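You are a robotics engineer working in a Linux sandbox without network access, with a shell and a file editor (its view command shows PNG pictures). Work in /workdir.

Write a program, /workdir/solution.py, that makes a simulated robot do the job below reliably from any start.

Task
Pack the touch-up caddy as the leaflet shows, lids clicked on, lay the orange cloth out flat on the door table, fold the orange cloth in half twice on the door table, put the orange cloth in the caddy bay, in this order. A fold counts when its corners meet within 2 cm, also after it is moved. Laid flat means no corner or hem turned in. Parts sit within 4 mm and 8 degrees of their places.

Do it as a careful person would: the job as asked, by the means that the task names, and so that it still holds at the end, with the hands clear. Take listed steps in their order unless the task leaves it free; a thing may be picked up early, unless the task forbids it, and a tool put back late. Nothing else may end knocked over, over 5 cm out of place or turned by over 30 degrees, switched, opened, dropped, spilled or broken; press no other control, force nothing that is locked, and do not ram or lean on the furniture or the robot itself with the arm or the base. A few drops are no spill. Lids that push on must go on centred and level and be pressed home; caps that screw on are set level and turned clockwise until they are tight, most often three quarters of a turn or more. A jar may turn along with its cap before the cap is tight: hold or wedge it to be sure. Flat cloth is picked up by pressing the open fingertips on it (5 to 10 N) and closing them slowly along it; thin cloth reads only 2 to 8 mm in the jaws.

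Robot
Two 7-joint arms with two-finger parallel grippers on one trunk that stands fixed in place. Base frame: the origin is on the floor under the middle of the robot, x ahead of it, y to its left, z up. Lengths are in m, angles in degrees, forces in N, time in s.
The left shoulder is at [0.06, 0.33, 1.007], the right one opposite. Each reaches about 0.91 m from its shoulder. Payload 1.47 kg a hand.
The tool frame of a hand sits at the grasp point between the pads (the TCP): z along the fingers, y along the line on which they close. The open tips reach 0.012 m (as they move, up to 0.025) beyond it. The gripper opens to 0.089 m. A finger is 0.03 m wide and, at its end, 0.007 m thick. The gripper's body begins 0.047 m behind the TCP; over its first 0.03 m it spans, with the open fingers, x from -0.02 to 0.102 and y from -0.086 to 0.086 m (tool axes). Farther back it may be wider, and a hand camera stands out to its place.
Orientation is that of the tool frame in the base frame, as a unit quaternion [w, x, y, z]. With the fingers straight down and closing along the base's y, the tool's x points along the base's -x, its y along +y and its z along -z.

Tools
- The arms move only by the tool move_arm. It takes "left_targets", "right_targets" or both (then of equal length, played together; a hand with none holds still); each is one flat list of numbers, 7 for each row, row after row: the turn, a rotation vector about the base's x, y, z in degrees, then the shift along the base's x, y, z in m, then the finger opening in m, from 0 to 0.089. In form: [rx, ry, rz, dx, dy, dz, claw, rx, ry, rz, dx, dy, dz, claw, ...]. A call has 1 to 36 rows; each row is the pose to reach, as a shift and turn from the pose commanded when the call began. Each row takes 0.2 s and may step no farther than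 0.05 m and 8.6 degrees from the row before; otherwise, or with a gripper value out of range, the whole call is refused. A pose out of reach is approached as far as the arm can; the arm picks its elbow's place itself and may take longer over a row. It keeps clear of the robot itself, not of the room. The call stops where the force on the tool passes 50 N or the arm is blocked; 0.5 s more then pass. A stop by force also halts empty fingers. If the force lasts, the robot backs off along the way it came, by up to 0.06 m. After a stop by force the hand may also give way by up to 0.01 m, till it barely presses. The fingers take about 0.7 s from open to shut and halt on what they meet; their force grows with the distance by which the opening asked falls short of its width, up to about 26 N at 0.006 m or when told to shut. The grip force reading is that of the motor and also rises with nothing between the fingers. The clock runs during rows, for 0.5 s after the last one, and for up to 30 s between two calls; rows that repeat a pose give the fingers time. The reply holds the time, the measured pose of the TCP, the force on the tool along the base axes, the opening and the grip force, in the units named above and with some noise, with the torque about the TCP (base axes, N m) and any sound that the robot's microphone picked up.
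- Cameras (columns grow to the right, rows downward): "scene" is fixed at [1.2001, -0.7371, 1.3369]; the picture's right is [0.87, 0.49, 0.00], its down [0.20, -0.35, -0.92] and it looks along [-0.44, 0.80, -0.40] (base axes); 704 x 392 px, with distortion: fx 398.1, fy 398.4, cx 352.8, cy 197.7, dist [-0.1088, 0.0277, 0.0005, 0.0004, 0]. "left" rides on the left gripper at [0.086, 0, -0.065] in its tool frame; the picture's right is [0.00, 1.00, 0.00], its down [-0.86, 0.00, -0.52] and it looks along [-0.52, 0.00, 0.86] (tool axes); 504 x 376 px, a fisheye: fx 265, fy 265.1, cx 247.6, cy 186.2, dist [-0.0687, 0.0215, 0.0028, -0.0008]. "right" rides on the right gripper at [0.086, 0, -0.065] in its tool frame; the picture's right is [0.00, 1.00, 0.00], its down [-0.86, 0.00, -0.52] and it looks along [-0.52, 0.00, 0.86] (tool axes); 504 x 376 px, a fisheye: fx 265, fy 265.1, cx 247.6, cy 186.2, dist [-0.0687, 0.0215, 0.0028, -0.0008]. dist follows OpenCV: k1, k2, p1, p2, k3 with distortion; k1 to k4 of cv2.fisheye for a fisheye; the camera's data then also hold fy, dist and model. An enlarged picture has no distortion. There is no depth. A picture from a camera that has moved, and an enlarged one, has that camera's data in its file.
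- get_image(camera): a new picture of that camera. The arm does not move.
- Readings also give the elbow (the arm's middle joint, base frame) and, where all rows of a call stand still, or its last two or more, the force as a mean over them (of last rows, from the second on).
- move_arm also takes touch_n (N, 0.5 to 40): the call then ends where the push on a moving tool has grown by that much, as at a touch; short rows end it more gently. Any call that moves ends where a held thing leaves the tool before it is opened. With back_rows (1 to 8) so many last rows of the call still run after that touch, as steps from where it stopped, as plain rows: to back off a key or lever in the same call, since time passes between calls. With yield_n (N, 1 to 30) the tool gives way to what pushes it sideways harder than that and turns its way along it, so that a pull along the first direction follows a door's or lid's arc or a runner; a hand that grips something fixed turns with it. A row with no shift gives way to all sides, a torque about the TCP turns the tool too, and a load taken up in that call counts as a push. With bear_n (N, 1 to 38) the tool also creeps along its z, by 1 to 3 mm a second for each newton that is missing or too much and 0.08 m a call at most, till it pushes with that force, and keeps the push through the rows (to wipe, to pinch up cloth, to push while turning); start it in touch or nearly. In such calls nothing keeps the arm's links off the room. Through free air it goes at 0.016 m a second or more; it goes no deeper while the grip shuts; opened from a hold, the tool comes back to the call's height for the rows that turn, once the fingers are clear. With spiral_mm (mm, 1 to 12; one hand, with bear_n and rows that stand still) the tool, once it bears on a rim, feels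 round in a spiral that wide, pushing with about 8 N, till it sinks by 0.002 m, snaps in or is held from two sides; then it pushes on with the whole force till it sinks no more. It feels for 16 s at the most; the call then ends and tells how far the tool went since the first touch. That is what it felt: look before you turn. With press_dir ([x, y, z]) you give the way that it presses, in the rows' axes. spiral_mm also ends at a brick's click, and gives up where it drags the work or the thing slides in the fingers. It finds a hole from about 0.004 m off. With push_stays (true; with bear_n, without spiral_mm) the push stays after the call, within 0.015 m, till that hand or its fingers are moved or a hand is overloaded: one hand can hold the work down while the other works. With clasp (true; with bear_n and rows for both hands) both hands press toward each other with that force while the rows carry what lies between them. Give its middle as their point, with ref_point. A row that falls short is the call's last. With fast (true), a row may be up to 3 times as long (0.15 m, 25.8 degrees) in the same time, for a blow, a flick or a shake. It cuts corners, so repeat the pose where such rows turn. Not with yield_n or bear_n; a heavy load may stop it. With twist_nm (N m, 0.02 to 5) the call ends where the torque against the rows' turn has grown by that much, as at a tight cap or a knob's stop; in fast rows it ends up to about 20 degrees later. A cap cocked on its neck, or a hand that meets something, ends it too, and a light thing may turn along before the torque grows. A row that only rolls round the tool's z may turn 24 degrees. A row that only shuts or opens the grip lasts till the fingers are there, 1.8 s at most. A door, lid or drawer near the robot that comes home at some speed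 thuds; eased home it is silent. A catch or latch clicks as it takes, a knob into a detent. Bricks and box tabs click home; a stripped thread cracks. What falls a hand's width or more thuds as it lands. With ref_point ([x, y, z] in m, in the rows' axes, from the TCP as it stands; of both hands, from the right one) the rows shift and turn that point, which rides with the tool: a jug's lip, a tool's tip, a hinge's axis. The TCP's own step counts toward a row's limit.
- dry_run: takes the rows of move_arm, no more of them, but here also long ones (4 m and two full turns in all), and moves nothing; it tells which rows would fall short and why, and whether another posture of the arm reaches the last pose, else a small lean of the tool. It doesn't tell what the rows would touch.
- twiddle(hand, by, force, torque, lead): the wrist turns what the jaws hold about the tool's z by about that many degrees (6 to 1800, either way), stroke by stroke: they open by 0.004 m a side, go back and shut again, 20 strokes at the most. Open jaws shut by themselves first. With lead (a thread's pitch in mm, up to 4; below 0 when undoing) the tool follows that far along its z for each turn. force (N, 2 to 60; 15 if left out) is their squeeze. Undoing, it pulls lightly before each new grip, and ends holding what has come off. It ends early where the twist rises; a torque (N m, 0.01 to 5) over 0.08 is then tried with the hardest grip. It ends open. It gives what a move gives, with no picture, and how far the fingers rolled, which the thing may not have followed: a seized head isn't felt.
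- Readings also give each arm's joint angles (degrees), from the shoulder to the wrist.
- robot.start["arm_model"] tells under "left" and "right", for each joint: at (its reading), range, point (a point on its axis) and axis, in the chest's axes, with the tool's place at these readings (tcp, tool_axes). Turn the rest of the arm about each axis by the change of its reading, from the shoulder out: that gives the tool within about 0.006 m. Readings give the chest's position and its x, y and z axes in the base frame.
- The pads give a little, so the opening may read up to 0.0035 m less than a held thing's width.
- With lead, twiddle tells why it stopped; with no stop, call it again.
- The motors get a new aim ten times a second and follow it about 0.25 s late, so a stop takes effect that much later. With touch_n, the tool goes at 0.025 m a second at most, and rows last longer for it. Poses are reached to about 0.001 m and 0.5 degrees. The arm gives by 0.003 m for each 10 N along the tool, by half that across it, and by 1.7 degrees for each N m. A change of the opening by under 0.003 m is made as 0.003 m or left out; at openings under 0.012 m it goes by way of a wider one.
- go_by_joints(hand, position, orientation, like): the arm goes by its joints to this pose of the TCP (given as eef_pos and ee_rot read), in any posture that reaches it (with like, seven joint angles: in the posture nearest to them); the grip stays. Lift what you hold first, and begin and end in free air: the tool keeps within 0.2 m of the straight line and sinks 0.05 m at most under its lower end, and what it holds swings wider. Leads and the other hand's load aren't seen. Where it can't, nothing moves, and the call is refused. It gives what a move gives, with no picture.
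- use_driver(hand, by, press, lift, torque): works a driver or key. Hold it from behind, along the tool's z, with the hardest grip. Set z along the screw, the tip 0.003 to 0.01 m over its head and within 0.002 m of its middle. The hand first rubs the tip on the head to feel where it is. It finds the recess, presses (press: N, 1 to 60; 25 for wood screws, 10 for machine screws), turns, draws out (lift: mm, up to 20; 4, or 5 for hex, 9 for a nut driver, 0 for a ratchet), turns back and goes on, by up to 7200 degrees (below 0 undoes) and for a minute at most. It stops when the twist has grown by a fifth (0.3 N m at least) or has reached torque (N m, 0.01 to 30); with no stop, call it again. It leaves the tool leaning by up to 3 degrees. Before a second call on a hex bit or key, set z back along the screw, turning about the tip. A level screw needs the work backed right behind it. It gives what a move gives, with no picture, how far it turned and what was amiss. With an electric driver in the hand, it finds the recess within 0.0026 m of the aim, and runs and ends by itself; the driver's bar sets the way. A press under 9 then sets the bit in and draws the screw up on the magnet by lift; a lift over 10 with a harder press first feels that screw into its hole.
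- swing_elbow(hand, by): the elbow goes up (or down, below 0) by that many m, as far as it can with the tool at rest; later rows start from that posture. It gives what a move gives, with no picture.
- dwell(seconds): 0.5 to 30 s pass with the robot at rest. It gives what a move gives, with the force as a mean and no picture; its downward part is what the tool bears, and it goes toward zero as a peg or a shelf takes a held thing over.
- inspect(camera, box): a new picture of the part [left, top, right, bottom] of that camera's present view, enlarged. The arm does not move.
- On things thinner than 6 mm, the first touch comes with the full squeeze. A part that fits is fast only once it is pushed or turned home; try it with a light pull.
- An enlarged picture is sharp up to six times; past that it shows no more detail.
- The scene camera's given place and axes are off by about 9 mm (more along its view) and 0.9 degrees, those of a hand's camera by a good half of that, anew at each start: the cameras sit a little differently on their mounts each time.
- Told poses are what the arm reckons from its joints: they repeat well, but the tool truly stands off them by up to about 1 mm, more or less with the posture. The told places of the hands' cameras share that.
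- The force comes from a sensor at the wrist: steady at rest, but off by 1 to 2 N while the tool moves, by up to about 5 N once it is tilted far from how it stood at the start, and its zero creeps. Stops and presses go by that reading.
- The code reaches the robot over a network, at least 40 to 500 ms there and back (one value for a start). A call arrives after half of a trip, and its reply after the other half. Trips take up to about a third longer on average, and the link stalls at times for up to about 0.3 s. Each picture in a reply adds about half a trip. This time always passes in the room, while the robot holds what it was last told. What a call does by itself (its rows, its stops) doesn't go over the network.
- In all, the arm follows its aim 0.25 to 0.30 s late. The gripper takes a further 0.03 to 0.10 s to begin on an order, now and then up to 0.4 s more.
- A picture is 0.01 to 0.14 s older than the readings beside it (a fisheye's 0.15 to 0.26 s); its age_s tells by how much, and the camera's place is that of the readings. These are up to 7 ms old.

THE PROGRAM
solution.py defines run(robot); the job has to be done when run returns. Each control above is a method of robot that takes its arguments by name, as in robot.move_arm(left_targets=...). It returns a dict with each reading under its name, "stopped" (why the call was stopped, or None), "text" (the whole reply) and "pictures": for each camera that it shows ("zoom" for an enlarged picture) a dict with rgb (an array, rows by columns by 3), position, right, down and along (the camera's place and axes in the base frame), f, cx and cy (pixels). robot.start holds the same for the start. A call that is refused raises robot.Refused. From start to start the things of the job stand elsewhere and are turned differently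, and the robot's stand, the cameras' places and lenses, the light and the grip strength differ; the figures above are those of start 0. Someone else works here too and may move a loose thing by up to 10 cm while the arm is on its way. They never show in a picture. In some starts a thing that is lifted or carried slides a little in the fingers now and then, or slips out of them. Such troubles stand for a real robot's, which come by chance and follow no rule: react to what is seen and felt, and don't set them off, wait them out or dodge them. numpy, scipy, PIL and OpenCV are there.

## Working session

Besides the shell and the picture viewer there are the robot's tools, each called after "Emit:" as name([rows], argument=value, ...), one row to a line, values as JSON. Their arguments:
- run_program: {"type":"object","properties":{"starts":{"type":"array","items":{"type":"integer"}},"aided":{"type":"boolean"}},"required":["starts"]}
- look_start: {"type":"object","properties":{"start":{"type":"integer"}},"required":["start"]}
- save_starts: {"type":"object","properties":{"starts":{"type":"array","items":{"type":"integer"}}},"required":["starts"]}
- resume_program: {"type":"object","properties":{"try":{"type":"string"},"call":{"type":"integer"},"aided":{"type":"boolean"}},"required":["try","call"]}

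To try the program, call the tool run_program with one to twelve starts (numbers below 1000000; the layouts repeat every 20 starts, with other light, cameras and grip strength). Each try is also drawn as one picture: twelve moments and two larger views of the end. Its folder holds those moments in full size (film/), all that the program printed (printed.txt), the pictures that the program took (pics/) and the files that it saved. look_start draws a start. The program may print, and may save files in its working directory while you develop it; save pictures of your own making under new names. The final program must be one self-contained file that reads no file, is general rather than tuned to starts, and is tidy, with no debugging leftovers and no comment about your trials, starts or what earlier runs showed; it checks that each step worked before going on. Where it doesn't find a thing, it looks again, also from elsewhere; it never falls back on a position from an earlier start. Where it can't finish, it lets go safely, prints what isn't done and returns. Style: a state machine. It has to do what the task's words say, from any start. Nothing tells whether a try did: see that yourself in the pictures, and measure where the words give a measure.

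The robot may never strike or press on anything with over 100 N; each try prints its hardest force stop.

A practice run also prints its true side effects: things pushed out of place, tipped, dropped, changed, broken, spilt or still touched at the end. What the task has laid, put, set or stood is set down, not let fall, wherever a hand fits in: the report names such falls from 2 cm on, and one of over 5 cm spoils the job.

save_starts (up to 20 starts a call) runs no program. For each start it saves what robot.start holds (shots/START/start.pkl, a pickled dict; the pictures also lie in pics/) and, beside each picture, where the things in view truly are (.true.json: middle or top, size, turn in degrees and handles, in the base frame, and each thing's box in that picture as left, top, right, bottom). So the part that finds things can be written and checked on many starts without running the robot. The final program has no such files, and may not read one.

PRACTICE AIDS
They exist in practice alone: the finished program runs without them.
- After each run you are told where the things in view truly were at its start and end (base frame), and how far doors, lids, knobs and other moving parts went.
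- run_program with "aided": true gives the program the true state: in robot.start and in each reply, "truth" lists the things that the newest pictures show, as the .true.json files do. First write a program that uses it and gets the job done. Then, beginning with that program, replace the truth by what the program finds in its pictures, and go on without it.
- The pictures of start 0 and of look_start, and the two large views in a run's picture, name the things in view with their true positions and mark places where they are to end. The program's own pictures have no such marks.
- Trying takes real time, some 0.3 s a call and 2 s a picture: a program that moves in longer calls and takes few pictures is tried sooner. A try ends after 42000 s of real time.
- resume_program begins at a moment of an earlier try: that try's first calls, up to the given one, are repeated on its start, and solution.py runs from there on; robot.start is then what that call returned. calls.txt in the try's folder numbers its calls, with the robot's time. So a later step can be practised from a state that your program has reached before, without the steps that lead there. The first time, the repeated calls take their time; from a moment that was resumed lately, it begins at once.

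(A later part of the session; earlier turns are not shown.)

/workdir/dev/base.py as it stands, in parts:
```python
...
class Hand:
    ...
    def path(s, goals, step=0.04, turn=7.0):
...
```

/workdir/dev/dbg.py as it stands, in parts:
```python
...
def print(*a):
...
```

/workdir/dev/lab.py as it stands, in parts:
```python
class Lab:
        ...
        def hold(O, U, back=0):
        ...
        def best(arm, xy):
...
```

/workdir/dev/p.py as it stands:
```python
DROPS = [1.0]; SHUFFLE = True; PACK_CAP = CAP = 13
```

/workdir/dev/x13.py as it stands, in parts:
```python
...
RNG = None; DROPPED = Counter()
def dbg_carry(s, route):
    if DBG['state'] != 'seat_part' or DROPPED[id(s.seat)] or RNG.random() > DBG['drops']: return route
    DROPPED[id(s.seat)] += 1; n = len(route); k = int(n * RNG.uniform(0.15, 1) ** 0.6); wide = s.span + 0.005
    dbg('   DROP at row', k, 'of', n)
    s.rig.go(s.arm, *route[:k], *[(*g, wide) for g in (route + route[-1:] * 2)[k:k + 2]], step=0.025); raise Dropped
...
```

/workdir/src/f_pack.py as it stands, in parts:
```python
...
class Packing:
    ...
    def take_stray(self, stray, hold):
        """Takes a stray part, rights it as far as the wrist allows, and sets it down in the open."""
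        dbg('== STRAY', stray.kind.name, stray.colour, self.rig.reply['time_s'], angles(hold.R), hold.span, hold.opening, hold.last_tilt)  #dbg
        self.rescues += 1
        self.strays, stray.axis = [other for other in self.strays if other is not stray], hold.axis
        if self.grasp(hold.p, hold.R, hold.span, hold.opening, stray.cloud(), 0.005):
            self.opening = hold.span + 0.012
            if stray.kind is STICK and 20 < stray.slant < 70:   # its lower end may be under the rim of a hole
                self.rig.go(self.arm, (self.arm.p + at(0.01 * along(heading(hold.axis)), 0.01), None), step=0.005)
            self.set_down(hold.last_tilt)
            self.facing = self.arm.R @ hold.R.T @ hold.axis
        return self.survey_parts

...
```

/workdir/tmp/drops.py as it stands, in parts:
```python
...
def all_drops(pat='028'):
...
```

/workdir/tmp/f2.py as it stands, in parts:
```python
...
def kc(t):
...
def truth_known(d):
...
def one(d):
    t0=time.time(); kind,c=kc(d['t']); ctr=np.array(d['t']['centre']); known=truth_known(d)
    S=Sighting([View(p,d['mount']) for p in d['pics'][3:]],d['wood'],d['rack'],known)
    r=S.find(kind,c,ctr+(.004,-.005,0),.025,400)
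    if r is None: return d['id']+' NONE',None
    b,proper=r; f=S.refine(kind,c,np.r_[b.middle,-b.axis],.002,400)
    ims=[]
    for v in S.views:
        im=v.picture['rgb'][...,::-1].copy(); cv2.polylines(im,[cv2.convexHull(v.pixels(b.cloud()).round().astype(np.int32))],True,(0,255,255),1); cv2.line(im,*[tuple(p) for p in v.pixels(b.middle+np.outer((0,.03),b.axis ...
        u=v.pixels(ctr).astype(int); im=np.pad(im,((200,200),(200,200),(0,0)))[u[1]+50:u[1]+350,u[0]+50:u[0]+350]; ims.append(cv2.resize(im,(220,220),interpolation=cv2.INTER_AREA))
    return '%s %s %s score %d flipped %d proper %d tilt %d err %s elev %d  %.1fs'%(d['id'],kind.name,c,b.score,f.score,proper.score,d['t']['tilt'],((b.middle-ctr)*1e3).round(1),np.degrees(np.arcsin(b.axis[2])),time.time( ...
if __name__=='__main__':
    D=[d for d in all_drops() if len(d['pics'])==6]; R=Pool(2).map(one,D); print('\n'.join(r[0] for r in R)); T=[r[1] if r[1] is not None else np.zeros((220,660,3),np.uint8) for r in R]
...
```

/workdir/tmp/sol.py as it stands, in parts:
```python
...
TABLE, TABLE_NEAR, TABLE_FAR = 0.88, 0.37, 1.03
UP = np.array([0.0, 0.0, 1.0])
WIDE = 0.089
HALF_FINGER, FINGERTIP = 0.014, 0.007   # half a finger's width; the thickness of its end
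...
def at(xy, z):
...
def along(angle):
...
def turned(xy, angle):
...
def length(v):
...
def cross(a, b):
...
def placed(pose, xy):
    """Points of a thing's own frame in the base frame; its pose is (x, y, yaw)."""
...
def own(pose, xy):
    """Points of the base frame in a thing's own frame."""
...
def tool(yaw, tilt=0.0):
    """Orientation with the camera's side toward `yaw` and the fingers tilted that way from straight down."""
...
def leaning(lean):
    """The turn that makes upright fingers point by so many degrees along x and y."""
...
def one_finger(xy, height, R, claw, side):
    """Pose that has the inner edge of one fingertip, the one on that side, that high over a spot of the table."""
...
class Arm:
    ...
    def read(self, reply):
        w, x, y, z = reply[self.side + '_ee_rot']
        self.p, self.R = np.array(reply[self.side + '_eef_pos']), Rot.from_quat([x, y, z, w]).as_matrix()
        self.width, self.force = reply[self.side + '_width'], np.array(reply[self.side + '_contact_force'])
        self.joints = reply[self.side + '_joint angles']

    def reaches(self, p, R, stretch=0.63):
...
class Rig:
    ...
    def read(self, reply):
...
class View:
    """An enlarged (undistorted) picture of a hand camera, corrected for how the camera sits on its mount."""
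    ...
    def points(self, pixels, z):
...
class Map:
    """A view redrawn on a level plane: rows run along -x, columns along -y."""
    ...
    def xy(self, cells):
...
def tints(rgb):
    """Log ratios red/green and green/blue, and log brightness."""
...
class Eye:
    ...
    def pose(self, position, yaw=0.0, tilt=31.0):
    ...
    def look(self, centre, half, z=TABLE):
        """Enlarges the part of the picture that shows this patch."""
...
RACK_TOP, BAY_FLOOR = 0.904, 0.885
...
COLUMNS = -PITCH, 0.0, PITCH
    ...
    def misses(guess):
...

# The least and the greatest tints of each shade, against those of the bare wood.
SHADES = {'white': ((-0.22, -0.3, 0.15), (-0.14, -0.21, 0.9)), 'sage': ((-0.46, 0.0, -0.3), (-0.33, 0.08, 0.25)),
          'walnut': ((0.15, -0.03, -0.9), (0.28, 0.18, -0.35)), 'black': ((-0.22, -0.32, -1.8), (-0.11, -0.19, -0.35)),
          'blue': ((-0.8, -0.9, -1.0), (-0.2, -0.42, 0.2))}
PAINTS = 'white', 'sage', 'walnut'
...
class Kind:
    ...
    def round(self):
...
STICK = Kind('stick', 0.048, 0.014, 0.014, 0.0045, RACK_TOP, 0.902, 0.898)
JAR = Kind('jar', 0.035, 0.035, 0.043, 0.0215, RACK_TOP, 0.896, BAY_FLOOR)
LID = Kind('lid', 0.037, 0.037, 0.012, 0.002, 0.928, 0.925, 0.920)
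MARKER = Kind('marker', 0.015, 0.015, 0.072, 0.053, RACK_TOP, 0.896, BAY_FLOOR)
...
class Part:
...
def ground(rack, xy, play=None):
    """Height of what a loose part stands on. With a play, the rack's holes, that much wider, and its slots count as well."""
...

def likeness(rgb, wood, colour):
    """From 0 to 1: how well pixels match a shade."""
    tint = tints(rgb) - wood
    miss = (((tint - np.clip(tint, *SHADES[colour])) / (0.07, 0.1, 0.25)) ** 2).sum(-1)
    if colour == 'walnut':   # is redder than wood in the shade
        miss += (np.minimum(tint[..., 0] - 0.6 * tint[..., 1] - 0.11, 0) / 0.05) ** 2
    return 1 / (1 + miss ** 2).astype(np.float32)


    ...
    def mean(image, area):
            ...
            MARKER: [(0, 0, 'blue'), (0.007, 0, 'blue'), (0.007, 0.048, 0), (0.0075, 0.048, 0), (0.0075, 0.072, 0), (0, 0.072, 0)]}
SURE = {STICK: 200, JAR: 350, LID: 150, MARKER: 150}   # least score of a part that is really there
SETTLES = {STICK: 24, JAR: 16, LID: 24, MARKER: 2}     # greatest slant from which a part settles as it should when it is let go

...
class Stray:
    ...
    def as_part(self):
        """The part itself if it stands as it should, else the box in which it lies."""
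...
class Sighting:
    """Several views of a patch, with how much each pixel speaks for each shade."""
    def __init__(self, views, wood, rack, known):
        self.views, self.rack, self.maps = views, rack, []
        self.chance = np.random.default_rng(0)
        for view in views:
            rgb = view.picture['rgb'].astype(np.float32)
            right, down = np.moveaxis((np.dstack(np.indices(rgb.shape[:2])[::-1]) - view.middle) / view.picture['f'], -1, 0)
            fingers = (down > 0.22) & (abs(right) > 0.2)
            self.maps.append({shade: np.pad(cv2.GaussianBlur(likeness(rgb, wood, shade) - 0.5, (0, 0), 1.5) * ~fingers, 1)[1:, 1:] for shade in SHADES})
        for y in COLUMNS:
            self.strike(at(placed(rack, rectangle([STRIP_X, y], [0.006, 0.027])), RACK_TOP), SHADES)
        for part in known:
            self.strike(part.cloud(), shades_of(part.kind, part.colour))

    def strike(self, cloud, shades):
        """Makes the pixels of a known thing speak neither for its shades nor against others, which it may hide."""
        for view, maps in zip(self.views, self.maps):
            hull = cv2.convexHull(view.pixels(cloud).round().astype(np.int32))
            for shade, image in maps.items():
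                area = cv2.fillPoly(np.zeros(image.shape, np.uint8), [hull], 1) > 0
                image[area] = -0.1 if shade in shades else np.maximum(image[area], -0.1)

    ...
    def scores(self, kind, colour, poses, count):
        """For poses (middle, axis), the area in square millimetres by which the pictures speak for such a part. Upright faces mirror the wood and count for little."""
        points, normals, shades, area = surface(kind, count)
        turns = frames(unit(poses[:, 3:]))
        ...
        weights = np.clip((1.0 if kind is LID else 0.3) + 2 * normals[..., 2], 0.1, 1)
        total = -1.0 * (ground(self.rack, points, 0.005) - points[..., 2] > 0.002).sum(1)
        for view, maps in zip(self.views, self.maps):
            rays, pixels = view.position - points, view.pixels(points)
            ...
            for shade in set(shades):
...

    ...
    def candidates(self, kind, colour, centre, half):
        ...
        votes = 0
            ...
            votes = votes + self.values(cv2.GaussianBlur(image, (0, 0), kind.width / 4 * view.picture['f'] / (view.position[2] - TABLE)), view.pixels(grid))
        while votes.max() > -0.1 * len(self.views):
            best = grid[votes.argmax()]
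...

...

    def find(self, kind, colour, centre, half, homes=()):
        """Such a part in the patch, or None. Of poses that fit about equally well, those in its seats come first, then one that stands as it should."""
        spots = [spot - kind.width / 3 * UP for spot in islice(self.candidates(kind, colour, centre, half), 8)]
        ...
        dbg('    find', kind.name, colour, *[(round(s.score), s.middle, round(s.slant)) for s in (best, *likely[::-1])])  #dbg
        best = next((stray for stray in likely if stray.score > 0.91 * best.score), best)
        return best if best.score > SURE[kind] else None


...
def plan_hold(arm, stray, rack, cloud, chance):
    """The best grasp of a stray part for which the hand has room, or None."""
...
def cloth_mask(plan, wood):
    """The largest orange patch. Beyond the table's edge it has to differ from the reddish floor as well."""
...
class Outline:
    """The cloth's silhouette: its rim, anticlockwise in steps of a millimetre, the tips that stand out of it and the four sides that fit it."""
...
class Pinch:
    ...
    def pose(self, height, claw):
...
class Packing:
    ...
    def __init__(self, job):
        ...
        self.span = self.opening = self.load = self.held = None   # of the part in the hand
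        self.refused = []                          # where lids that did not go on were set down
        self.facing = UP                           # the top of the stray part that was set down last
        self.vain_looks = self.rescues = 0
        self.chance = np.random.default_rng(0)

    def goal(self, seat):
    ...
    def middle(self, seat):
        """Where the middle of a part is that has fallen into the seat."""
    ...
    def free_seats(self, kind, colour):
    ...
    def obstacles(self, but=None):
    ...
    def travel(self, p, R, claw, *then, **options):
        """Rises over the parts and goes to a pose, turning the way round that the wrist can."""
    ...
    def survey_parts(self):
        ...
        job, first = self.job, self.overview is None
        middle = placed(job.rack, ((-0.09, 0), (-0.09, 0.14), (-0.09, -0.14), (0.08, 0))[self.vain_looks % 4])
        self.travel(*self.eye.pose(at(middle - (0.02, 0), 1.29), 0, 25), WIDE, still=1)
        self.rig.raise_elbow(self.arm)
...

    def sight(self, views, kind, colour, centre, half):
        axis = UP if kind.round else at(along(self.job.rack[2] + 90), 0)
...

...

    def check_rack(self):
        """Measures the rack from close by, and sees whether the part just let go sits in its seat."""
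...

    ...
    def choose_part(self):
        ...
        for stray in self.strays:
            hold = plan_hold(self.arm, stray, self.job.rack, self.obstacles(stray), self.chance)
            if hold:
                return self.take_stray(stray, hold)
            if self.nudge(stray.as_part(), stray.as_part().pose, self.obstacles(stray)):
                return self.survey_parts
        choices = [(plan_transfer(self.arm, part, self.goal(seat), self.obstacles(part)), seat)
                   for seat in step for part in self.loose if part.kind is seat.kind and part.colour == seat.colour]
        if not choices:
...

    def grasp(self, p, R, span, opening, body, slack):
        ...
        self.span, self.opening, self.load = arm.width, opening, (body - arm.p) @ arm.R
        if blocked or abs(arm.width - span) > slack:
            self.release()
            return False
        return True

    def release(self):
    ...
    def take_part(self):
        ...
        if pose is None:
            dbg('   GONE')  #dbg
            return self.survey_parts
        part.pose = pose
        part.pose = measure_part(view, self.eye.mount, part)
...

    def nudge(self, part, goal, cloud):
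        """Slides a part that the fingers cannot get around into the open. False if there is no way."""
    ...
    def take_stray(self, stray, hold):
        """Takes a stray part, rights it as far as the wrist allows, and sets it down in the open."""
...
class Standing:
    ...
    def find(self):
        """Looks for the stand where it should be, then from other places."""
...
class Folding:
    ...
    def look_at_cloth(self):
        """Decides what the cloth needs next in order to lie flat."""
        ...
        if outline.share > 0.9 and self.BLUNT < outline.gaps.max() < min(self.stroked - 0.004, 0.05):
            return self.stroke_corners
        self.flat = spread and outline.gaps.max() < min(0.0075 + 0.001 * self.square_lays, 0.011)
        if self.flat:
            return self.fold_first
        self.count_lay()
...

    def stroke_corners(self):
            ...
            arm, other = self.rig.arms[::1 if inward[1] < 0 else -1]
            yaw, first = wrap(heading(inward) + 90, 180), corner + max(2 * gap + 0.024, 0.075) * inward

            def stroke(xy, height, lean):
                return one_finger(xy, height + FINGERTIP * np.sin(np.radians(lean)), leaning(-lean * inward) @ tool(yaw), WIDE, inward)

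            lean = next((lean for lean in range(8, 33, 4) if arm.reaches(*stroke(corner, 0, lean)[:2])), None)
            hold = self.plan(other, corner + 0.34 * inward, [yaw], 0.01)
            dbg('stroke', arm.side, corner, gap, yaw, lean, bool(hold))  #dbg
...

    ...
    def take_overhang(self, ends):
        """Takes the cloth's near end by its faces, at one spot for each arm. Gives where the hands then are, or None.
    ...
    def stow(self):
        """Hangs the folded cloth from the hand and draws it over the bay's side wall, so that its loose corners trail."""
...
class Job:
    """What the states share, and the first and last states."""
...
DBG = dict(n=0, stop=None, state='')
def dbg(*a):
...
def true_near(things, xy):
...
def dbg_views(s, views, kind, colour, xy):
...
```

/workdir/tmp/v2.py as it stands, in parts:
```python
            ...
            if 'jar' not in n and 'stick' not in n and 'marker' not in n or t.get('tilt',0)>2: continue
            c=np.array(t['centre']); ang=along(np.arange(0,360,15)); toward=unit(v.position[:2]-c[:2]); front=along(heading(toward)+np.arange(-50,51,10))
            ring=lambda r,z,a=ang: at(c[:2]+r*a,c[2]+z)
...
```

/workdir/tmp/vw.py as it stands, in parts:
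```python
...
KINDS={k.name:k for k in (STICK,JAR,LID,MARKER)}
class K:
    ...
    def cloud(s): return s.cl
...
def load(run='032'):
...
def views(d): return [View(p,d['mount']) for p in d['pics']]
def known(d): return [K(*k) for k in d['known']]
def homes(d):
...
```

View /workdir/tmp/z.png

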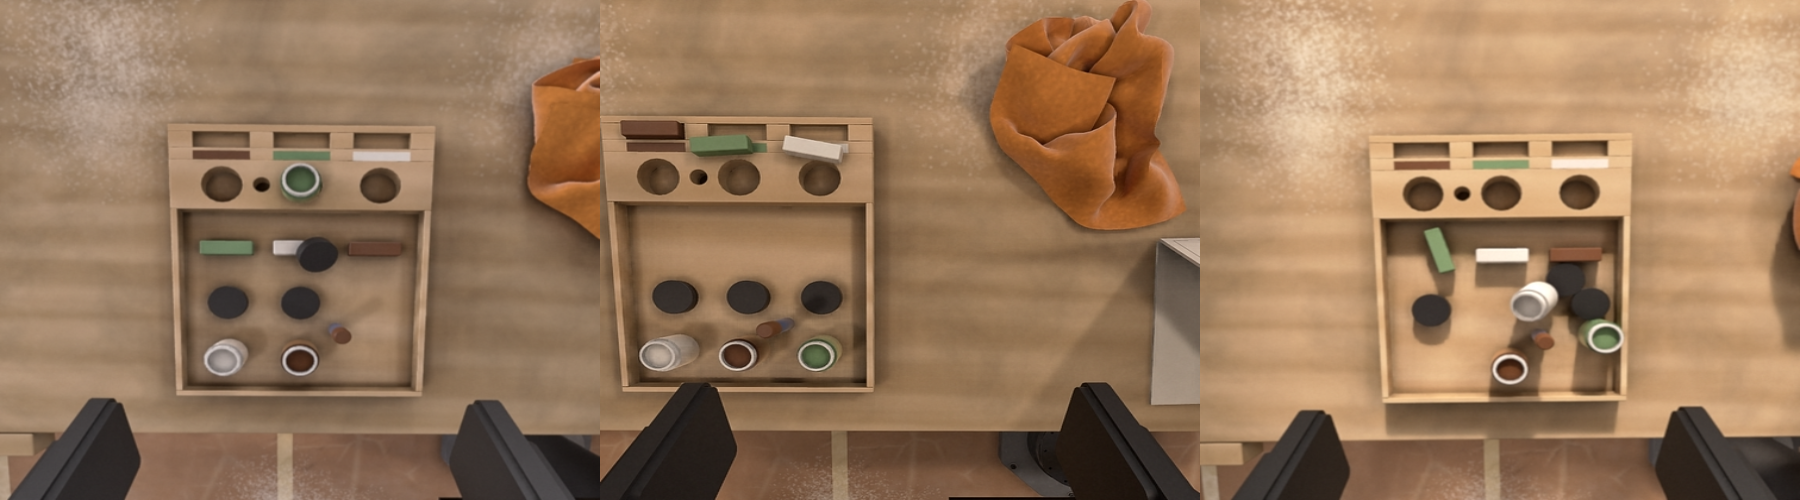

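```bash
cd /workdir && cat tmp/f2.py | head -20; cat tmp/drops.py; python - <<'E'
import sys; sys.path.insert(0,'tmp')
from vw import *
import json
fs=[f for f in sorted(glob.glob('runs/032_start104/pics/*zoom*.json')) if 'true' not in f]
f=[f for f in fs if json.load(open(f))['position'][2]>1.25][-1]
im=cv2.resize(cv2.imread(f.replace('.json','.png')),(600,500))[...,::-1].astype(np.float32)
w=pickle.load(open('runs/032_start104/views.pkl','rb'))['wood']
for n,r in (('cloth',im[60:170,420:560]),('floor',im[440:490,130:200]),('dust',im[20:80,280:330])):
    t=(tints(r)-w).reshape(-1,3); print(n,np.percentile(t,(2,10,50,90,98),axis=0).T.round(2).tolist())
E
```

```text
import sys,time; sys.path.insert(0,'/workdir/tmp')
from drops import *
from sol import *
import sol
from multiprocessing import Pool
K={'stick':STICK,'jar':JAR,'lid':LID,'marker':MARKER}
def kc(t):
    n=t['name']; return (LID,'black') if n=='jar lid' else (MARKER,'walnut') if 'marker' in n else (JAR if 'jar' in n else STICK,n.split()[0])
def truth_known(d):
    out=[]
    for t in d['things']:
        if any(k in t['name'] for k in ('jar','stick','marker')) and t!=d['t'] and t['tilt']<3:
            k,c=kc(t); out.append(Part(k,c,np.array([*t['centre'][:2],t['yaw']-90]),t['centre'][2]-k.height/2))
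    return out
def one(d):
    t0=time.time(); kind,c=kc(d['t']); ctr=np.array(d['t']['centre']); known=truth_known(d)
    S=Sighting([View(p,d['mount']) for p in d['pics'][3:]],d['wood'],d['rack'],known)
    r=S.find(kind,c,ctr+(.004,-.005,0),.025,400)
    if r is None: return d['id']+' NONE',None
    b,proper=r; f=S.refine(kind,c,np.r_[b.middle,-b.axis],.002,400)
import pickle,glob,numpy as np
def load(f):
    out=[]
    with open(f,'rb') as h:
        while True:
            try: out.append(pickle.load(h))
            except EOFError: return out
def all_drops(pat='028'):
    D=[]
    for f in sorted(glob.glob('/workdir/runs/%s_start*/drops.pkl'%pat)):
        for k,d in enumerate(load(f)): d['id']='%s.%d'%(f.split('start')[1].split('/')[0],k); D.append(d)
    return D
cloth [[0.13, 0.25, 0.3, 0.39, 0.49], [0.02, 0.28, 0.49, 0.59, 0.77], [-0.79, -0.47, -0.09, 0.1, 0.24]]
floor [[-0.02, 0.05, 0.08, 0.1, 0.11], [-0.12, -0.04, -0.01, 0.01, 0.03], [-1.02, -0.27, -0.12, -0.03, -0.0]]
dust [[-0.05, -0.04, -0.03, -0.01, -0.01], [-0.07, -0.05, -0.03, -0.0, 0.01], [0.22, 0.24, 0.3, 0.36, 0.39]]
```

```bash
cd /workdir && python - <<'E'
p='src/c_parts.py'; s=open(p).read()
s=s.replace('''def likeness(rgb, wood, colour):''','''def likeness(rgb, wood, colour, shades=SHADES):''').replace("np.clip(tint, *SHADES[colour])","np.clip(tint, *shades[colour])")
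s=s.replace("# The least and the greatest tints of each shade, against those of the bare wood.","# The least and the greatest tints of each shade on a part's top, against those of the bare wood.")
open(p,'w').write(s)
p='src/c_strays.py'; s=open(p).read()
s=s.replace('''SURE = {''','''FLANK_SHADES = {**SHADES, 'white': ((-0.22, -0.3, -0.1), (-0.1, -0.15, 0.9)), 'sage': ((-0.46, 0.0, -0.7), (-0.19, 0.16, 0.3)),
                'walnut': ((0.15, -0.05, -1.3), (0.36, 0.27, -0.3))}   # a part's sides mirror the wood and lie in the shade
SURE = {''')
old=s[s.index("            right, down = np.moveaxis((np.dstack"):s.index("        for y in COLUMNS:\n            self.strike")]
s=s.replace(old,'''            pixels = np.dstack(np.indices(rgb.shape[:2])[::-1])
            right, down = np.moveaxis((pixels - view.middle) / view.picture['f'], -1, 0)
            blind = (down > 0.13) & (abs(right) > 0.45 - down) | (view.points(pixels, TABLE)[..., 0] < TABLE_NEAR)   # the fingers, the floor
            self.maps.append({shade: np.pad(np.where(blind, -0.15, cv2.GaussianBlur(likeness(rgb, wood, shade, FLANK_SHADES) - 0.5, (0, 0), 1.5)),
                                            (0, 1), constant_values=-0.15) for shade in SHADES})
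''')
s=s.replace("image[area] = -0.1 if shade in shades else np.maximum(image[area], -0.1)","image[area] = -0.02 if shade in shades else np.maximum(image[area], -0.1)")
s=s.replace("while votes.max() > -0.1 * len(self.views):","while votes.max() > 0:")
s=s.replace("""        best = next((stray for stray in likely if stray.score > 0.91 * best.score), best)
""","""        best = next((stray for stray in likely if stray.score > 0.91 * max(best.score, 1)), best)
""")
open(p,'w').write(s)
E
cat > tmp/v1.py <<'E'
from vw import *
from drops import all_drops
from f2 import kc, truth_known
from multiprocessing import Pool
D=load('03[2-9]')
for d in all_drops():
    if len(d['pics'])==6:
        k,c=kc(d['t']); D.append(dict(d,pics=d['pics'][3:],kind=k.name,colour=c,xy=np.array(d['t']['centre'][:2])+(.004,-.005),there=True,known=[(p.kind.name,p.colour,p.cloud()) for p in truth_known(d)]))
def one(i):
    d=D[i]; k=KINDS[d['kind']]; S=Sighting(views(d),d['wood'],d['rack'],known(d)); sure=dict(SURE)
    for q in SURE: SURE[q]=-1e9
    b=S.find(k,d['colour'],d['xy'],.03,homes(d)); SURE.update(sure); t=d['t']; name='%s %s %s'%(d['id'],d['kind'],d['colour'])
    if b is None: return (d['there'],name+' NONE',d['kind'],d['there'],0)
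    err=length(b.middle-t['centre'])*1e3 if t else 99
    if not d['there'] and err>5: return (b.score>50,name+' absent score %d'%b.score,d['kind'],False,b.score)
    tt=t['tilt'] if k.round or t['tilt']<80 else 0
    return (err>3 or b.score<200 or abs(b.slant-tt)>10,name+' score %d err %.1f slant %d/%d own %s z %.3f'%(b.score,err,b.slant,t['tilt'],(own(d['rack'],t['centre'])*1e3).round(),t['centre'][2]),d['kind'],True,b.score)
if __name__=='__main__':
    R=Pool(2).map(one,range(len(D))); print(len(R)); print('\n'.join(r[1] for r in R if r[0]))
    for k in KINDS: print(k,[sorted(round(r[4]) for r in R if r[2]==k and r[3]==th)[sl] for th,sl in ((True,slice(0,6)),(False,slice(-5,None)))])
E
./mk.sh && cp solution.py tmp/sol.py && cd tmp && time python v1.py
```

```text
111
100/2 lid black score 801 err 10.3 slant 0/37 own [-73. -16.] z 0.901
106/10 lid black score 719 err 3.8 slant 0/0 own [-120.  -84.] z 0.891
107/4 stick white score 195 err 0.6 slant 0/0 own [ 31. -70.] z 0.911
110/5 jar walnut score 450 err 4.3 slant 20/12 own [-36.  70.] z 0.924
110/10 jar walnut score 471 err 3.2 slant 17/12 own [-36.  70.] z 0.924
41.3 jar white score 1331 err 1.9 slant 102/90 own [-153.   53.] z 0.903
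42.4 jar white score 837 err 11.5 slant 0/0 own [-77. -65.] z 0.918
44.4 lid black score 714 err 1.5 slant 49/0 own [-2. 72.] z 0.928
47.4 lid black score 710 err 1.8 slant 48/34 own [-41. -72.] z 0.900
47.5 lid black score 535 err 2.0 slant 0/180 own [-53.  60.] z 0.891
stick [[196, 211, 231, 231, 232, 235], [0, 0, 0, 0, 0]]
jar [[214, 255, 317, 327, 451, 472], [0, 0, 0, 0, 0]]
lid [[535, 685, 711, 714, 719, 738], []]
marker [[218, 225, 229, 260, 618, 703], []]
real	1m26.990s
user	2m22.953s
sys	0m8.731s
```

```bash
cd /workdir && python - <<'E'
p='src/c_strays.py'; s=open(p).read()
s=s.replace("SURE = {STICK: 200, JAR: 350, LID: 150, MARKER: 150}   # least score of a part that is really there\n","SURE = 90                                            # least score of a part that is really there\n")
s=s.replace("SETTLES = {STICK: 24, JAR: 16, LID: 24, MARKER: 2}     #","SETTLES = {STICK: 24, JAR: 16, LID: 24, MARKER: 2}   #")
s=s.replace("SURE[kind]","SURE")
s=s.replace('''    def find(self, kind, colour, centre, half, homes=()):
        """Such a part in the patch, or None. Of poses that fit about equally well, those in its seats come first, then one that stands as it should."""''','''    def find(self, kind, colour, centre, half, homes=(), trust=0.91):
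        """Such a part in the patch, or None. Of poses that reach the share `trust` of the best score, those in its seats come first, then one that stands as it should."""''')
s=s.replace("stray.score > 0.91 * max","stray.score > trust * max")
open(p,'w').write(s)
E
sed -i 's/; sure=dict(SURE)//; s/    for q in SURE: SURE\[q\]=-1e9/    sol.SURE=-1e9/; s/; SURE.update(sure)//' tmp/v1.py
cat > tmp/v3.py <<'E'
from vw import *
from drops import all_drops
from f2 import kc, truth_known
from multiprocessing import Pool
D=all_drops()
def one(i):
    d=D[i]; k,c=kc(d['t']); t0=time.time(); S=Sighting([View(d['pics'][0],d['mount'])],d['wood'],d['rack'],truth_known(d)); b=S.find(k,c,placed(d['rack'],(-.09,0)),.22)
    err=b and length(b.middle[:2]-d['t']['centre'][:2])*1e3
    return b is None or err>15,'%s %s %s %s tilt %d %s %.1fs'%(d['id'],k.name,c,b and (round(b.score),round(err),b.middle.round(3)),d['t']['tilt'],d['t']['centre'],time.time()-t0)
if __name__=='__main__':
    R=Pool(2).map(one,range(len(D))); print(len(R)); print('\n'.join(r[1] for r in R if r[0])); print(R[0][1])
E
./mk.sh && cp solution.py tmp/sol.py && cd tmp && time python v3.py
```

```text
54
41.3 jar white (1995, 188, array([0.693, 0.803, 0.995])) tilt 90 [0.518, 0.735, 0.903] 0.7s
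42.2 jar sage None tilt 0 [0.585, 0.625, 0.906] 0.8s
42.3 jar walnut None tilt 90 [0.587, 0.706, 0.903] 0.8s
42.4 jar white (1727, 232, array([0.7  , 0.763, 0.969])) tilt 0 [0.577, 0.566, 0.918] 0.8s
43.1 jar walnut None tilt 0 [0.568, 0.738, 0.906] 0.7s
43.2 jar white (2420, 214, array([0.685, 0.804, 0.997])) tilt 0 [0.581, 0.618, 0.906] 0.7s
44.0 stick white (1139, 181, array([0.665, 0.797, 1.018])) tilt 33 [0.664, 0.616, 0.905] 0.7s
44.3 jar white (1958, 229, array([0.693, 0.802, 0.997])) tilt 0 [0.472, 0.745, 0.906] 0.7s
47.0 stick white (1294, 178, array([0.67 , 0.793, 1.02 ])) tilt 0 [0.677, 0.615, 0.911] 1.0s
47.3 jar white (2298, 212, array([0.689, 0.806, 0.997])) tilt 0 [0.569, 0.631, 0.906] 0.7s
47.5 lid black (781, 130, array([0.609, 0.612, 0.914])) tilt 180 [0.602, 0.742, 0.891] 0.7s
51.0 stick white (1332, 137, array([0.668, 0.691, 1.024])) tilt 0 [0.617, 0.564, 0.892] 0.9s
51.2 jar white (2376, 212, array([0.683, 0.7  , 1.003])) tilt 90 [0.589, 0.51, 0.903] 0.8s
51.3 lid black (539, 82, array([0.609, 0.557, 0.891])) tilt 0 [0.53, 0.58, 0.891] 0.7s
53.0 stick white (1072, 161, array([0.684, 0.791, 1.013])) tilt 0 [0.645, 0.635, 0.911] 0.7s
53.3 jar walnut None tilt 0 [0.58, 0.743, 0.906] 0.7s
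53.5 lid black (700, 26, array([0.578, 0.676, 0.925])) tilt 0 [0.554, 0.685, 0.891] 0.6s
56.4 jar white (1904, 214, array([0.69 , 0.806, 0.99 ])) tilt 0 [0.609, 0.607, 0.906] 0.7s
57.0 stick white (1016, 185, array([0.677, 0.797, 1.009])) tilt 0 [0.674, 0.612, 0.911] 0.7s
41.0 stick white (734, 1, array([0.648, 0.629, 0.911])) tilt 0 [0.647, 0.628, 0.911] 0.8s
real	0m20.423s
user	0m35.116s
sys	0m2.477s
```

```bash
cd /workdir && python - <<'E'
p='src/c_strays.py'; s=open(p).read()
old=s[s.index("            self.maps.append({shade: np.pad(np.where(blind"):s.index("        for y in COLUMNS:\n            self.strike")]
s=s.replace(old,'''            speaks = {shade: 0.53 * likeness(rgb, wood, shade) + 0.47 * likeness(rgb, wood, shade, FLANK_SHADES) - 0.5 for shade in SHADES}
            self.maps.append({shade: np.pad(np.where(blind, -0.2, cv2.GaussianBlur(image, (0, 0), 1.5)), (0, 1), constant_values=-0.2) for shade, image in speaks.items()})
''')
s=s.replace("while votes.max() > 0:","while votes.max() > -0.18 * len(self.views):")
s=s.replace("""        total = -1.0 * (ground(self.rack, points, 0.005) - points[..., 2] > 0.002).sum(1)
""","""        rise = points[..., 2] - ground(self.rack, points, 0.005)
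        total = -1.0 * (rise < -0.002).sum(1) - count * 20 * np.maximum(points[..., 2].min(1) - 0.935, 0)   # it neither sinks in nor floats
""")
open(p,'w').write(s)
p='src/c_parts.py'; s=open(p).read()
s=s.replace("'blue': ((-0.8, -0.9, -1.0), (-0.2, -0.42, 0.2))}","'blue': ((-0.8, -0.9, -1.0), (-0.2, -0.42, 0.2))}")
open(p,'w').write(s)
E
sed -i 's/b.score>50,name/b.score>30,name/' tmp/v1.py; ./mk.sh && cp solution.py tmp/sol.py && cd tmp && python v3.py; python v1.py
```

```text
54
42.0 stick white (737, 17, array([0.633, 0.592, 0.947])) tilt 0 [0.649, 0.586, 0.911] 0.8s
43.1 jar walnut None tilt 0 [0.568, 0.738, 0.906] 0.9s
45.0 stick white (522, 21, array([0.643, 0.626, 0.95 ])) tilt 33 [0.661, 0.616, 0.904] 1.0s
47.5 lid black (764, 128, array([0.607, 0.614, 0.92 ])) tilt 180 [0.602, 0.742, 0.891] 0.8s
51.1 stick sage (494, 21, array([0.67 , 0.581, 0.948])) tilt 0 [0.691, 0.58, 0.911] 0.9s
53.3 jar walnut None tilt 0 [0.58, 0.743, 0.906] 0.8s
53.5 lid black (718, 24, array([0.576, 0.676, 0.931])) tilt 0 [0.554, 0.685, 0.891] 0.8s
56.1 stick sage (403, 19, array([0.668, 0.69 , 0.95 ])) tilt 0 [0.687, 0.693, 0.911] 0.6s
41.0 stick white (714, 2, array([0.648, 0.629, 0.911])) tilt 0 [0.647, 0.628, 0.911] 0.9s
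111
100/2 lid black score 799 err 10.3 slant 0/37 own [-73. -16.] z 0.901
100/4 stick white score 199 err 0.5 slant 0/0 own [-65.  -1.] z 0.892
100/6 lid black score 858 err 0.9 slant 45/35 own [-74. -15.] z 0.900
104/1 stick white score 189 err 0.7 slant 0/0 own [ 26. -66.] z 0.911
104/8 stick white score 199 err 0.8 slant 0/0 own [ 26. -67.] z 0.911
104/9 stick sage score 197 err 0.6 slant 0/0 own [29. 10.] z 0.911
104/10 stick white absent score 760
104/12 stick sage score 166 err 1.0 slant 0/0 own [27. 10.] z 0.911
104/13 stick sage score 186 err 1.1 slant 0/0 own [27. 10.] z 0.911
106/8 jar walnut score 86 err 0.5 slant 0/0 own [-188.   -6.] z 0.906
106/10 lid black score 736 err 36.3 slant 0/0 own [-120.  -84.] z 0.891
106/12 jar white score 245 err 4.8 slant 0/25 own [-116.  -29.] z 0.911
106/17 jar walnut score 59 err 0.6 slant 0/0 own [-188.   -6.] z 0.906
107/4 stick white score 186 err 0.5 slant 0/0 own [ 31. -70.] z 0.911
110/5 jar walnut score 181 err 2.7 slant 10/12 own [-36.  70.] z 0.924
110/6 jar walnut score 69 err 2.7 slant 13/12 own [-36.  70.] z 0.924
110/10 jar walnut score 179 err 3.1 slant 13/12 own [-36.  70.] z 0.924
110/11 jar walnut score 45 err 2.2 slant 15/12 own [-36.  70.] z 0.924
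42.4 jar white score 737 err 11.5 slant 0/0 own [-77. -65.] z 0.918
44.4 lid black score 710 err 1.8 slant 48/0 own [-2. 72.] z 0.928
47.4 lid black score 705 err 1.7 slant 50/34 own [-41. -72.] z 0.900
47.5 lid black score 531 err 2.0 slant 0/180 own [-53.  60.] z 0.891
stick [[167, 186, 186, 190, 197, 199], [-245, -242, -181, 0, 760]]
jar [[45, 59, 70, 87, 180, 181], [0, 0, 0, 0, 0]]
lid [[532, 684, 706, 711, 737, 742], []]
marker [[203, 215, 224, 227, 590, 688], []]
```

```bash
cd /workdir && python - <<'E'
p='src/c_strays.py'; s=open(p).read()
s=s.replace("""            speaks = {shade: 0.53 * likeness(rgb, wood, shade) + 0.47 * likeness(rgb, wood, shade, FLANK_SHADES) - 0.5 for shade in SHADES}
""","""            speaks = {shade: likeness(rgb, wood, shade, FLANK_SHADES) - 0.5 for shade in SHADES}
            speaks['white'] = 0.47 * speaks['white'] + 0.53 * (likeness(rgb, wood, 'white') - 0.5)   # dust on the table is whitish too
""")
open(p,'w').write(s)

p='src/f_pack.py'; s=open(p).read()
s=s.replace("""        self.refused = []                          # where lids that did not go on were set down
""","""        self.refused = []                          # where lids that did not go on were set down
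        self.missed = []                           # where parts could not be taken
""")
s=s.replace("""        middle = placed(job.rack, ((-0.09, 0), (-0.09, 0.14), (-0.09, -0.14), (0.08, 0))[self.vain_looks % 4])
""","""        middle = placed(job.rack, ((-0.09, 0.02), (-0.05, 0.14), (0.05, 0.02), (0.08, 0.18))[self.vain_looks % 4])
""")
old=s[s.index("    def sight(self"):s.index("    def check_rack")]
s=s.replace(old,'''    def misses(self, xy):
        return sum(length(xy[:2] - spot) < 0.015 for spot in self.missed)

    def sight(self, views, kind, colour, centre, half):
        axis = UP if kind.round else at(along(self.job.rack[2] + 90), 0)
        homes = [np.r_[self.middle(seat), axis] for seat in self.free_seats(kind, colour)]
        return Sighting(views, self.job.wood, self.job.rack, self.known()).find(kind, colour, centre, half, homes, 1.0 if self.misses(centre) % 2 else 0.91)

    def sight_closely(self, kind, colour, xy):
        views = []
        for aside in ((-0.02, -0.08), (-0.08, 0), (-0.02, 0.08)):
            place = np.maximum(xy[:2] + aside, (TABLE_NEAR + 0.02, self.job.rack[1] - 0.25))   # clear of the robot and of the leaflet
            self.travel(*self.eye.pose(at(place, 1.13), 10, 28), WIDE, still=1)
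            views.append(self.eye.look(xy, 0.07, RACK_TOP))
        dbg_views(self, views, kind, colour, xy)  #dbg
        return self.sight(views, kind, colour, xy, 0.03)

    def examine(self):
        """Looks from three sides at a part that has moved or fallen: it may stand as it should, sit in its seat, or have strayed."""
        kind, colour, guess = self.doubtful.pop(0)
        view, middle = self.overview
        far = self.sight([view], kind, colour, middle, 0.22)
        spots = [xy for xy in (guess, far and far.middle) if xy is not None] + [self.goal(seat) for seat in self.free_seats(kind, colour)]
        stray = next(filter(None, (self.sight_closely(kind, colour, xy) for xy in spots)), None)
        if stray:
            part, floor = stray.as_part(), ground(self.job.rack, stray.middle)
            seat = min(self.free_seats(kind, colour), key=lambda seat: length(self.middle(seat) - stray.middle))
            by_the_strips = kind is STICK and floor == RACK_TOP
            if stray.slant < 7 and length(self.middle(seat) - stray.middle) < 0.003:
                self.seat = seat
            elif stray.slant < 0.5 and abs(part.foot - floor) < 0.001 and not by_the_strips and not self.misses(stray.middle):
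                self.loose.append(part)
            else:
                stray.axis = -stray.axis if kind is LID and stray.slant > 70 and stray.axis @ self.facing < 0 else stray.axis
                self.strays.append(stray)
            dbg('   EXAMINED', kind.name, colour, stray.middle, stray.axis, 'seat' if self.seat else 'stray' if stray in self.strays else 'loose', true_near(self.eye.truth, stray.middle))  #dbg
        else: dbg('   NOT FOUND', kind.name, colour)  #dbg
        if self.doubtful:
            return self.examine
        return self.press_lid if self.seat and self.seat.kind is LID else self.check_rack

''')
s=s.replace("""            hold = plan_hold(self.arm, stray, self.job.rack, self.obstacles(stray), self.chance)
            if hold:
                return self.take_stray(stray, hold)
            if self.nudge(stray.as_part(), stray.as_part().pose, self.obstacles(stray)):
                return self.survey_parts
""","""            hold = plan_hold(self.arm, stray, self.job.rack, self.obstacles(stray), self.chance)
            if (not hold or self.misses(stray.middle) % 3 == 2) and self.nudge(stray.as_part(), stray.as_part().pose, self.obstacles(stray)):
                self.missed.append(stray.middle[:2])
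                return self.survey_parts
            if hold:
                return self.take_stray(stray, hold)
""")
s=s.replace("""        if blocked or abs(arm.width - span) > slack:
            self.release()
""","""        if blocked or abs(arm.width - span) > slack:
            self.missed.append(body.mean(0)[:2])
            self.release()
""")
s=s.replace("""            dbg('   GONE')  #dbg
""","""            dbg('   GONE')  #dbg
            self.missed.append(part.pose[:2])
""")
open(p,'w').write(s)
E
./mk.sh && cp solution.py tmp/sol.py && cd tmp && python v1.py | tail -12; grep -n "missed" ../src/f_pack.py
```

```text
110/5 jar walnut score 443 err 3.3 slant 14/12 own [-36.  70.] z 0.924
110/6 jar walnut score 307 err 3.3 slant 14/12 own [-36.  70.] z 0.924
110/10 jar walnut score 320 err 4.2 slant 7/12 own [-36.  70.] z 0.924
110/11 jar walnut score 283 err 3.3 slant 14/12 own [-36.  70.] z 0.924
42.4 jar white score 737 err 11.5 slant 0/0 own [-77. -65.] z 0.918
44.4 lid black score 710 err 1.8 slant 48/0 own [-2. 72.] z 0.928
47.4 lid black score 705 err 1.7 slant 50/34 own [-41. -72.] z 0.900
47.5 lid black score 531 err 2.0 slant 0/180 own [-53.  60.] z 0.891
stick [[186, 190, 199, 199, 203, 214], [-242, -239, -181, 0, 760]]
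jar [[185, 220, 245, 283, 307, 320], [0, 0, 0, 0, 0]]
lid [[532, 684, 706, 711, 737, 742], []]
marker [[206, 219, 254, 258, 599, 694], []]
26:        self.missed = []                           # where parts could not be taken
125:        return sum(length(xy[:2] - spot) < 0.015 for spot in self.missed)
196:                self.missed.append(stray.middle[:2])
222:            self.missed.append(body.mean(0)[:2])
238:            self.missed.append(part.pose[:2])
```

```bash
cd /workdir && python - <<'E'
p='src/f_pack.py'; s=open(p).read()
s=s.replace("""            self.opening = hold.span + 0.012
""","""            self.opening, self.missed = hold.span + 0.012, []
""")
open(p,'w').write(s)
p='dev/x13.py'; s=open(p).read()
s=s.replace("or RNG.random() > DBG['drops']: return route","or RNG.random() > DBG['drops'] * (s.seat.kind is not STICK): return route")
open(p,'w').write(s)
E
for f in runs/032_*/log.txt; do tail -1 $f | awk '{print $(NF-1),$NF}'; done | tr '\n' ';'; ls -la --time-style=full-iso runs/032_start100/ | awk '{print $7,$9}' | cut -c1-8,19- | tr '\n' ' '
echo "DROPS = [0.0, 0.4, 0.4]; SHUFFLE = False; PACK_CAP = 65; CAP = 150" > dev/p.py; ./mk.sh dev/x13.py dev/p.py; rm -rf src_032; cp -r src src_032
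```

```text
207.4 13;224.5 15;187.0 13;188.2 14;239.2 15;214.4 14;327.9 18;180.6 14;255.5 16;202.7 14;236.9 15;220.3 14;  02:09:44 . 01:55:34 .. 00:00:00 calls.txt 02:09:44 film 00:00:00 film.png 02:08:56 joints.txt 02:08:59 log.txt 02:08:59 pics 01:55:34 printed.txt 01:55:34 solution.py 02:07:27 views.pkl 
```

```bash
cd /workdir && cp solution.py tmp/sol.py && cat > tmp/mock.py <<'E'
import sys,glob,pickle; sys.path.insert(0,'/workdir/tmp')
import sol
from sol import *
class Robot:
    class Refused(Exception): pass
    def __init__(s):
        s.pose={a:[np.array([.42,y,1.17]),tool(0,30),.089] for a,y in (('left',.4),('right',-.3))}; s.start=s.reply(); s.rows=0
    def reply(s):
        r={'stopped':None,'text':'','time_s':0}
        for a,(p,R,w) in s.pose.items():
            x,y,z,q=Rot.from_matrix(R).as_quat(); r.update({a+'_ee_rot':[q,x,y,z],a+'_eef_pos':p,a+'_width':max(w,.003),a+'_contact_force':[0,0,0],a+'_joint angles':[0]*7})
        return r
    def move_arm(s,left_targets=None,right_targets=None,**o):
        for a,t in (('left',left_targets),('right',right_targets)):
            if t: r=np.array(t).reshape(-1,7)[-1]; p,R,_=s.pose[a]; s.pose[a]=[p+r[3:6],Rot.from_rotvec(r[:3],degrees=True).as_matrix()@R,r[6]]
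        s.rows+=len(left_targets or right_targets)//7; return s.reply()
def outlines(pat):
    for f in sorted(glob.glob('/workdir/runs/%s/outlines.pkl'%pat)):
        h=open(f,'rb')
        while True:
            try: d=pickle.load(h)
            except EOFError: break
            plan=Map.__new__(Map); plan.cell=.001; plan.origin=d['origin']; plan.rgb=d['rgb'].astype(np.float32); r,c=np.indices(plan.rgb.shape[:2]); plan.grid=plan.xy(np.dstack([c,r])); plan.seen=cv2.erode((plan.rgb.max(2)>0).astype(np.uint8),np.ones((7,7),np.uint8))>0
            d['id']='%s/%d'%(f.split('/')[-2],d['n']); d['o']=Outline(plan,cloth_mask(plan,d['wood'])); yield d
def job():
    j=Job(Robot()); j.rack=np.array([.655,.68,0.]); j.standing.home=np.array([.49,.075,0]); j.standing.pose=np.array([.925,.09,0]); return j
if __name__=='__main__':
    log=[]; sol.dbg=lambda *a:log.append(a); sol.dbg_move=sol.dbg_near=sol.dbg_shot=sol.dbg_save=lambda *a:None; sol.table_edge=lambda *a:.37; n=Counter()
    for d in outlines('030_*'):
        o=d['o']; j=job(); F=j.folding; F.outline=o; F.see=lambda *a:o; F.last=d['last']; F.eye.look=lambda *a:None
        st=F.look_at_cloth(); n[st.__name__]+=1; log.clear(); st()
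        if st.__name__=='stroke_corners': print(d['id'],[(a[1],round(a[3]*1e3),a[5],a[6]) for a in log])
        if st.__name__=='fold_first': F.take_overhang({F.left:np.array([.4,.15]),F.right:np.array([.4,.03])}); F.take_overhang({F.left:np.array([.4,.1])}); F.stow()
    print(n)
E
cd tmp && python mock.py 2>&1 | tail -22
```

```text
030_start30/13 [('right', 15, None, True)]
030_start30/14 [('right', 14, None, True)]
030_start32/8 [('right', 7, 20, True)]
030_start32/9 [('left', 8, 8, True)]
030_start35/9 [('right', 13, None, True)]
030_start35/10 [('right', 7, None, True)]
030_start39/11 [('right', 21, 8, True), ('right', 7, 8, True)]
030_start39/12 [('right', 18, 8, True)]
030_start39/13 [('right', 7, 8, True)]
030_start39/14 [('right', 7, 8, True)]
030_start39/18 [('right', 28, 8, True), ('right', 7, 12, True)]
030_start39/19 [('right', 23, 8, True)]
030_start39/20 [('right', 8, 8, True), ('right', 7, None, True)]
030_start39/21 [('right', 15, 8, True)]
030_start40/8 [('right', 24, 8, True), ('right', 13, 8, True)]
030_start40/9 [('right', 19, 8, True), ('right', 9, 8, True)]
030_start40/10 [('right', 9, 8, True), ('right', 10, None, True)]
030_start40/17 [('right', 7, None, True), ('left', 7, 8, True)]
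030_start40/18 [('right', 7, None, True)]
030_start40/22 [('right', 40, 8, True)]
030_start40/23 [('right', 39, 8, True)]
Counter({'lay_from_both_hands': 98, 'lay_anew': 62, 'stroke_corners': 44, 'fold_first': 9})
```

```bash
cd /workdir && python - <<'E'
p='src/g_fold.py'; s=open(p).read()
old=s[s.index("            def stroke(xy, height, lean):"):s.index("            hold = self.plan(other")]
s=s.replace(old,'''            aside = turned(inward, 90) * np.sign(cross(inward, corner - arm.shoulder[:2]))

            def stroke(xy, height, lean):
                return one_finger(xy, height + np.sin(np.radians(lean)) @ (FINGERTIP, HALF_FINGER), leaning(lean[1] * aside - lean[0] * inward) @ tool(yaw), WIDE, inward)

            lean = next((lean for lean in sorted(product(range(8, 33, 4), range(0, 21, 4)), key=sum) if arm.reaches(*stroke(corner, 0, lean)[:2])), None)
''')
s=s.replace("0.075) * inward\n\n            aside","0.075) * inward\n            aside")
open(p,'w').write(s)
E
./mk.sh && cp solution.py tmp/sol.py && cd tmp && python mock.py 2>&1 | tail -22 | cut -c1-100 | awk 'NR%2'; cd .. && ./mk.sh dev/x13.py dev/p.py; cp src/* src_032/
```

```text
030_start30/13 [('right', 15, (8, 12), True)]
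030_start32/8 [('right', 7, (8, 8), True)]
030_start35/9 [('right', 13, (8, 12), True)]
030_start39/11 [('right', 21, (8, 0), True), ('right', 7, (8, 0), True)]
030_start39/13 [('right', 7, (8, 0), True)]
030_start39/18 [('right', 28, (8, 0), True), ('right', 7, (8, 4), True)]
030_start39/20 [('right', 8, (8, 0), True), ('right', 7, (8, 12), True)]
030_start40/8 [('right', 24, (8, 0), True), ('right', 13, (8, 0), True)]
030_start40/10 [('right', 9, (8, 0), True), ('right', 10, (8, 12), True)]
030_start40/18 [('right', 7, (12, 20), True)]
030_start40/23 [('right', 39, (8, 0), True)]
```

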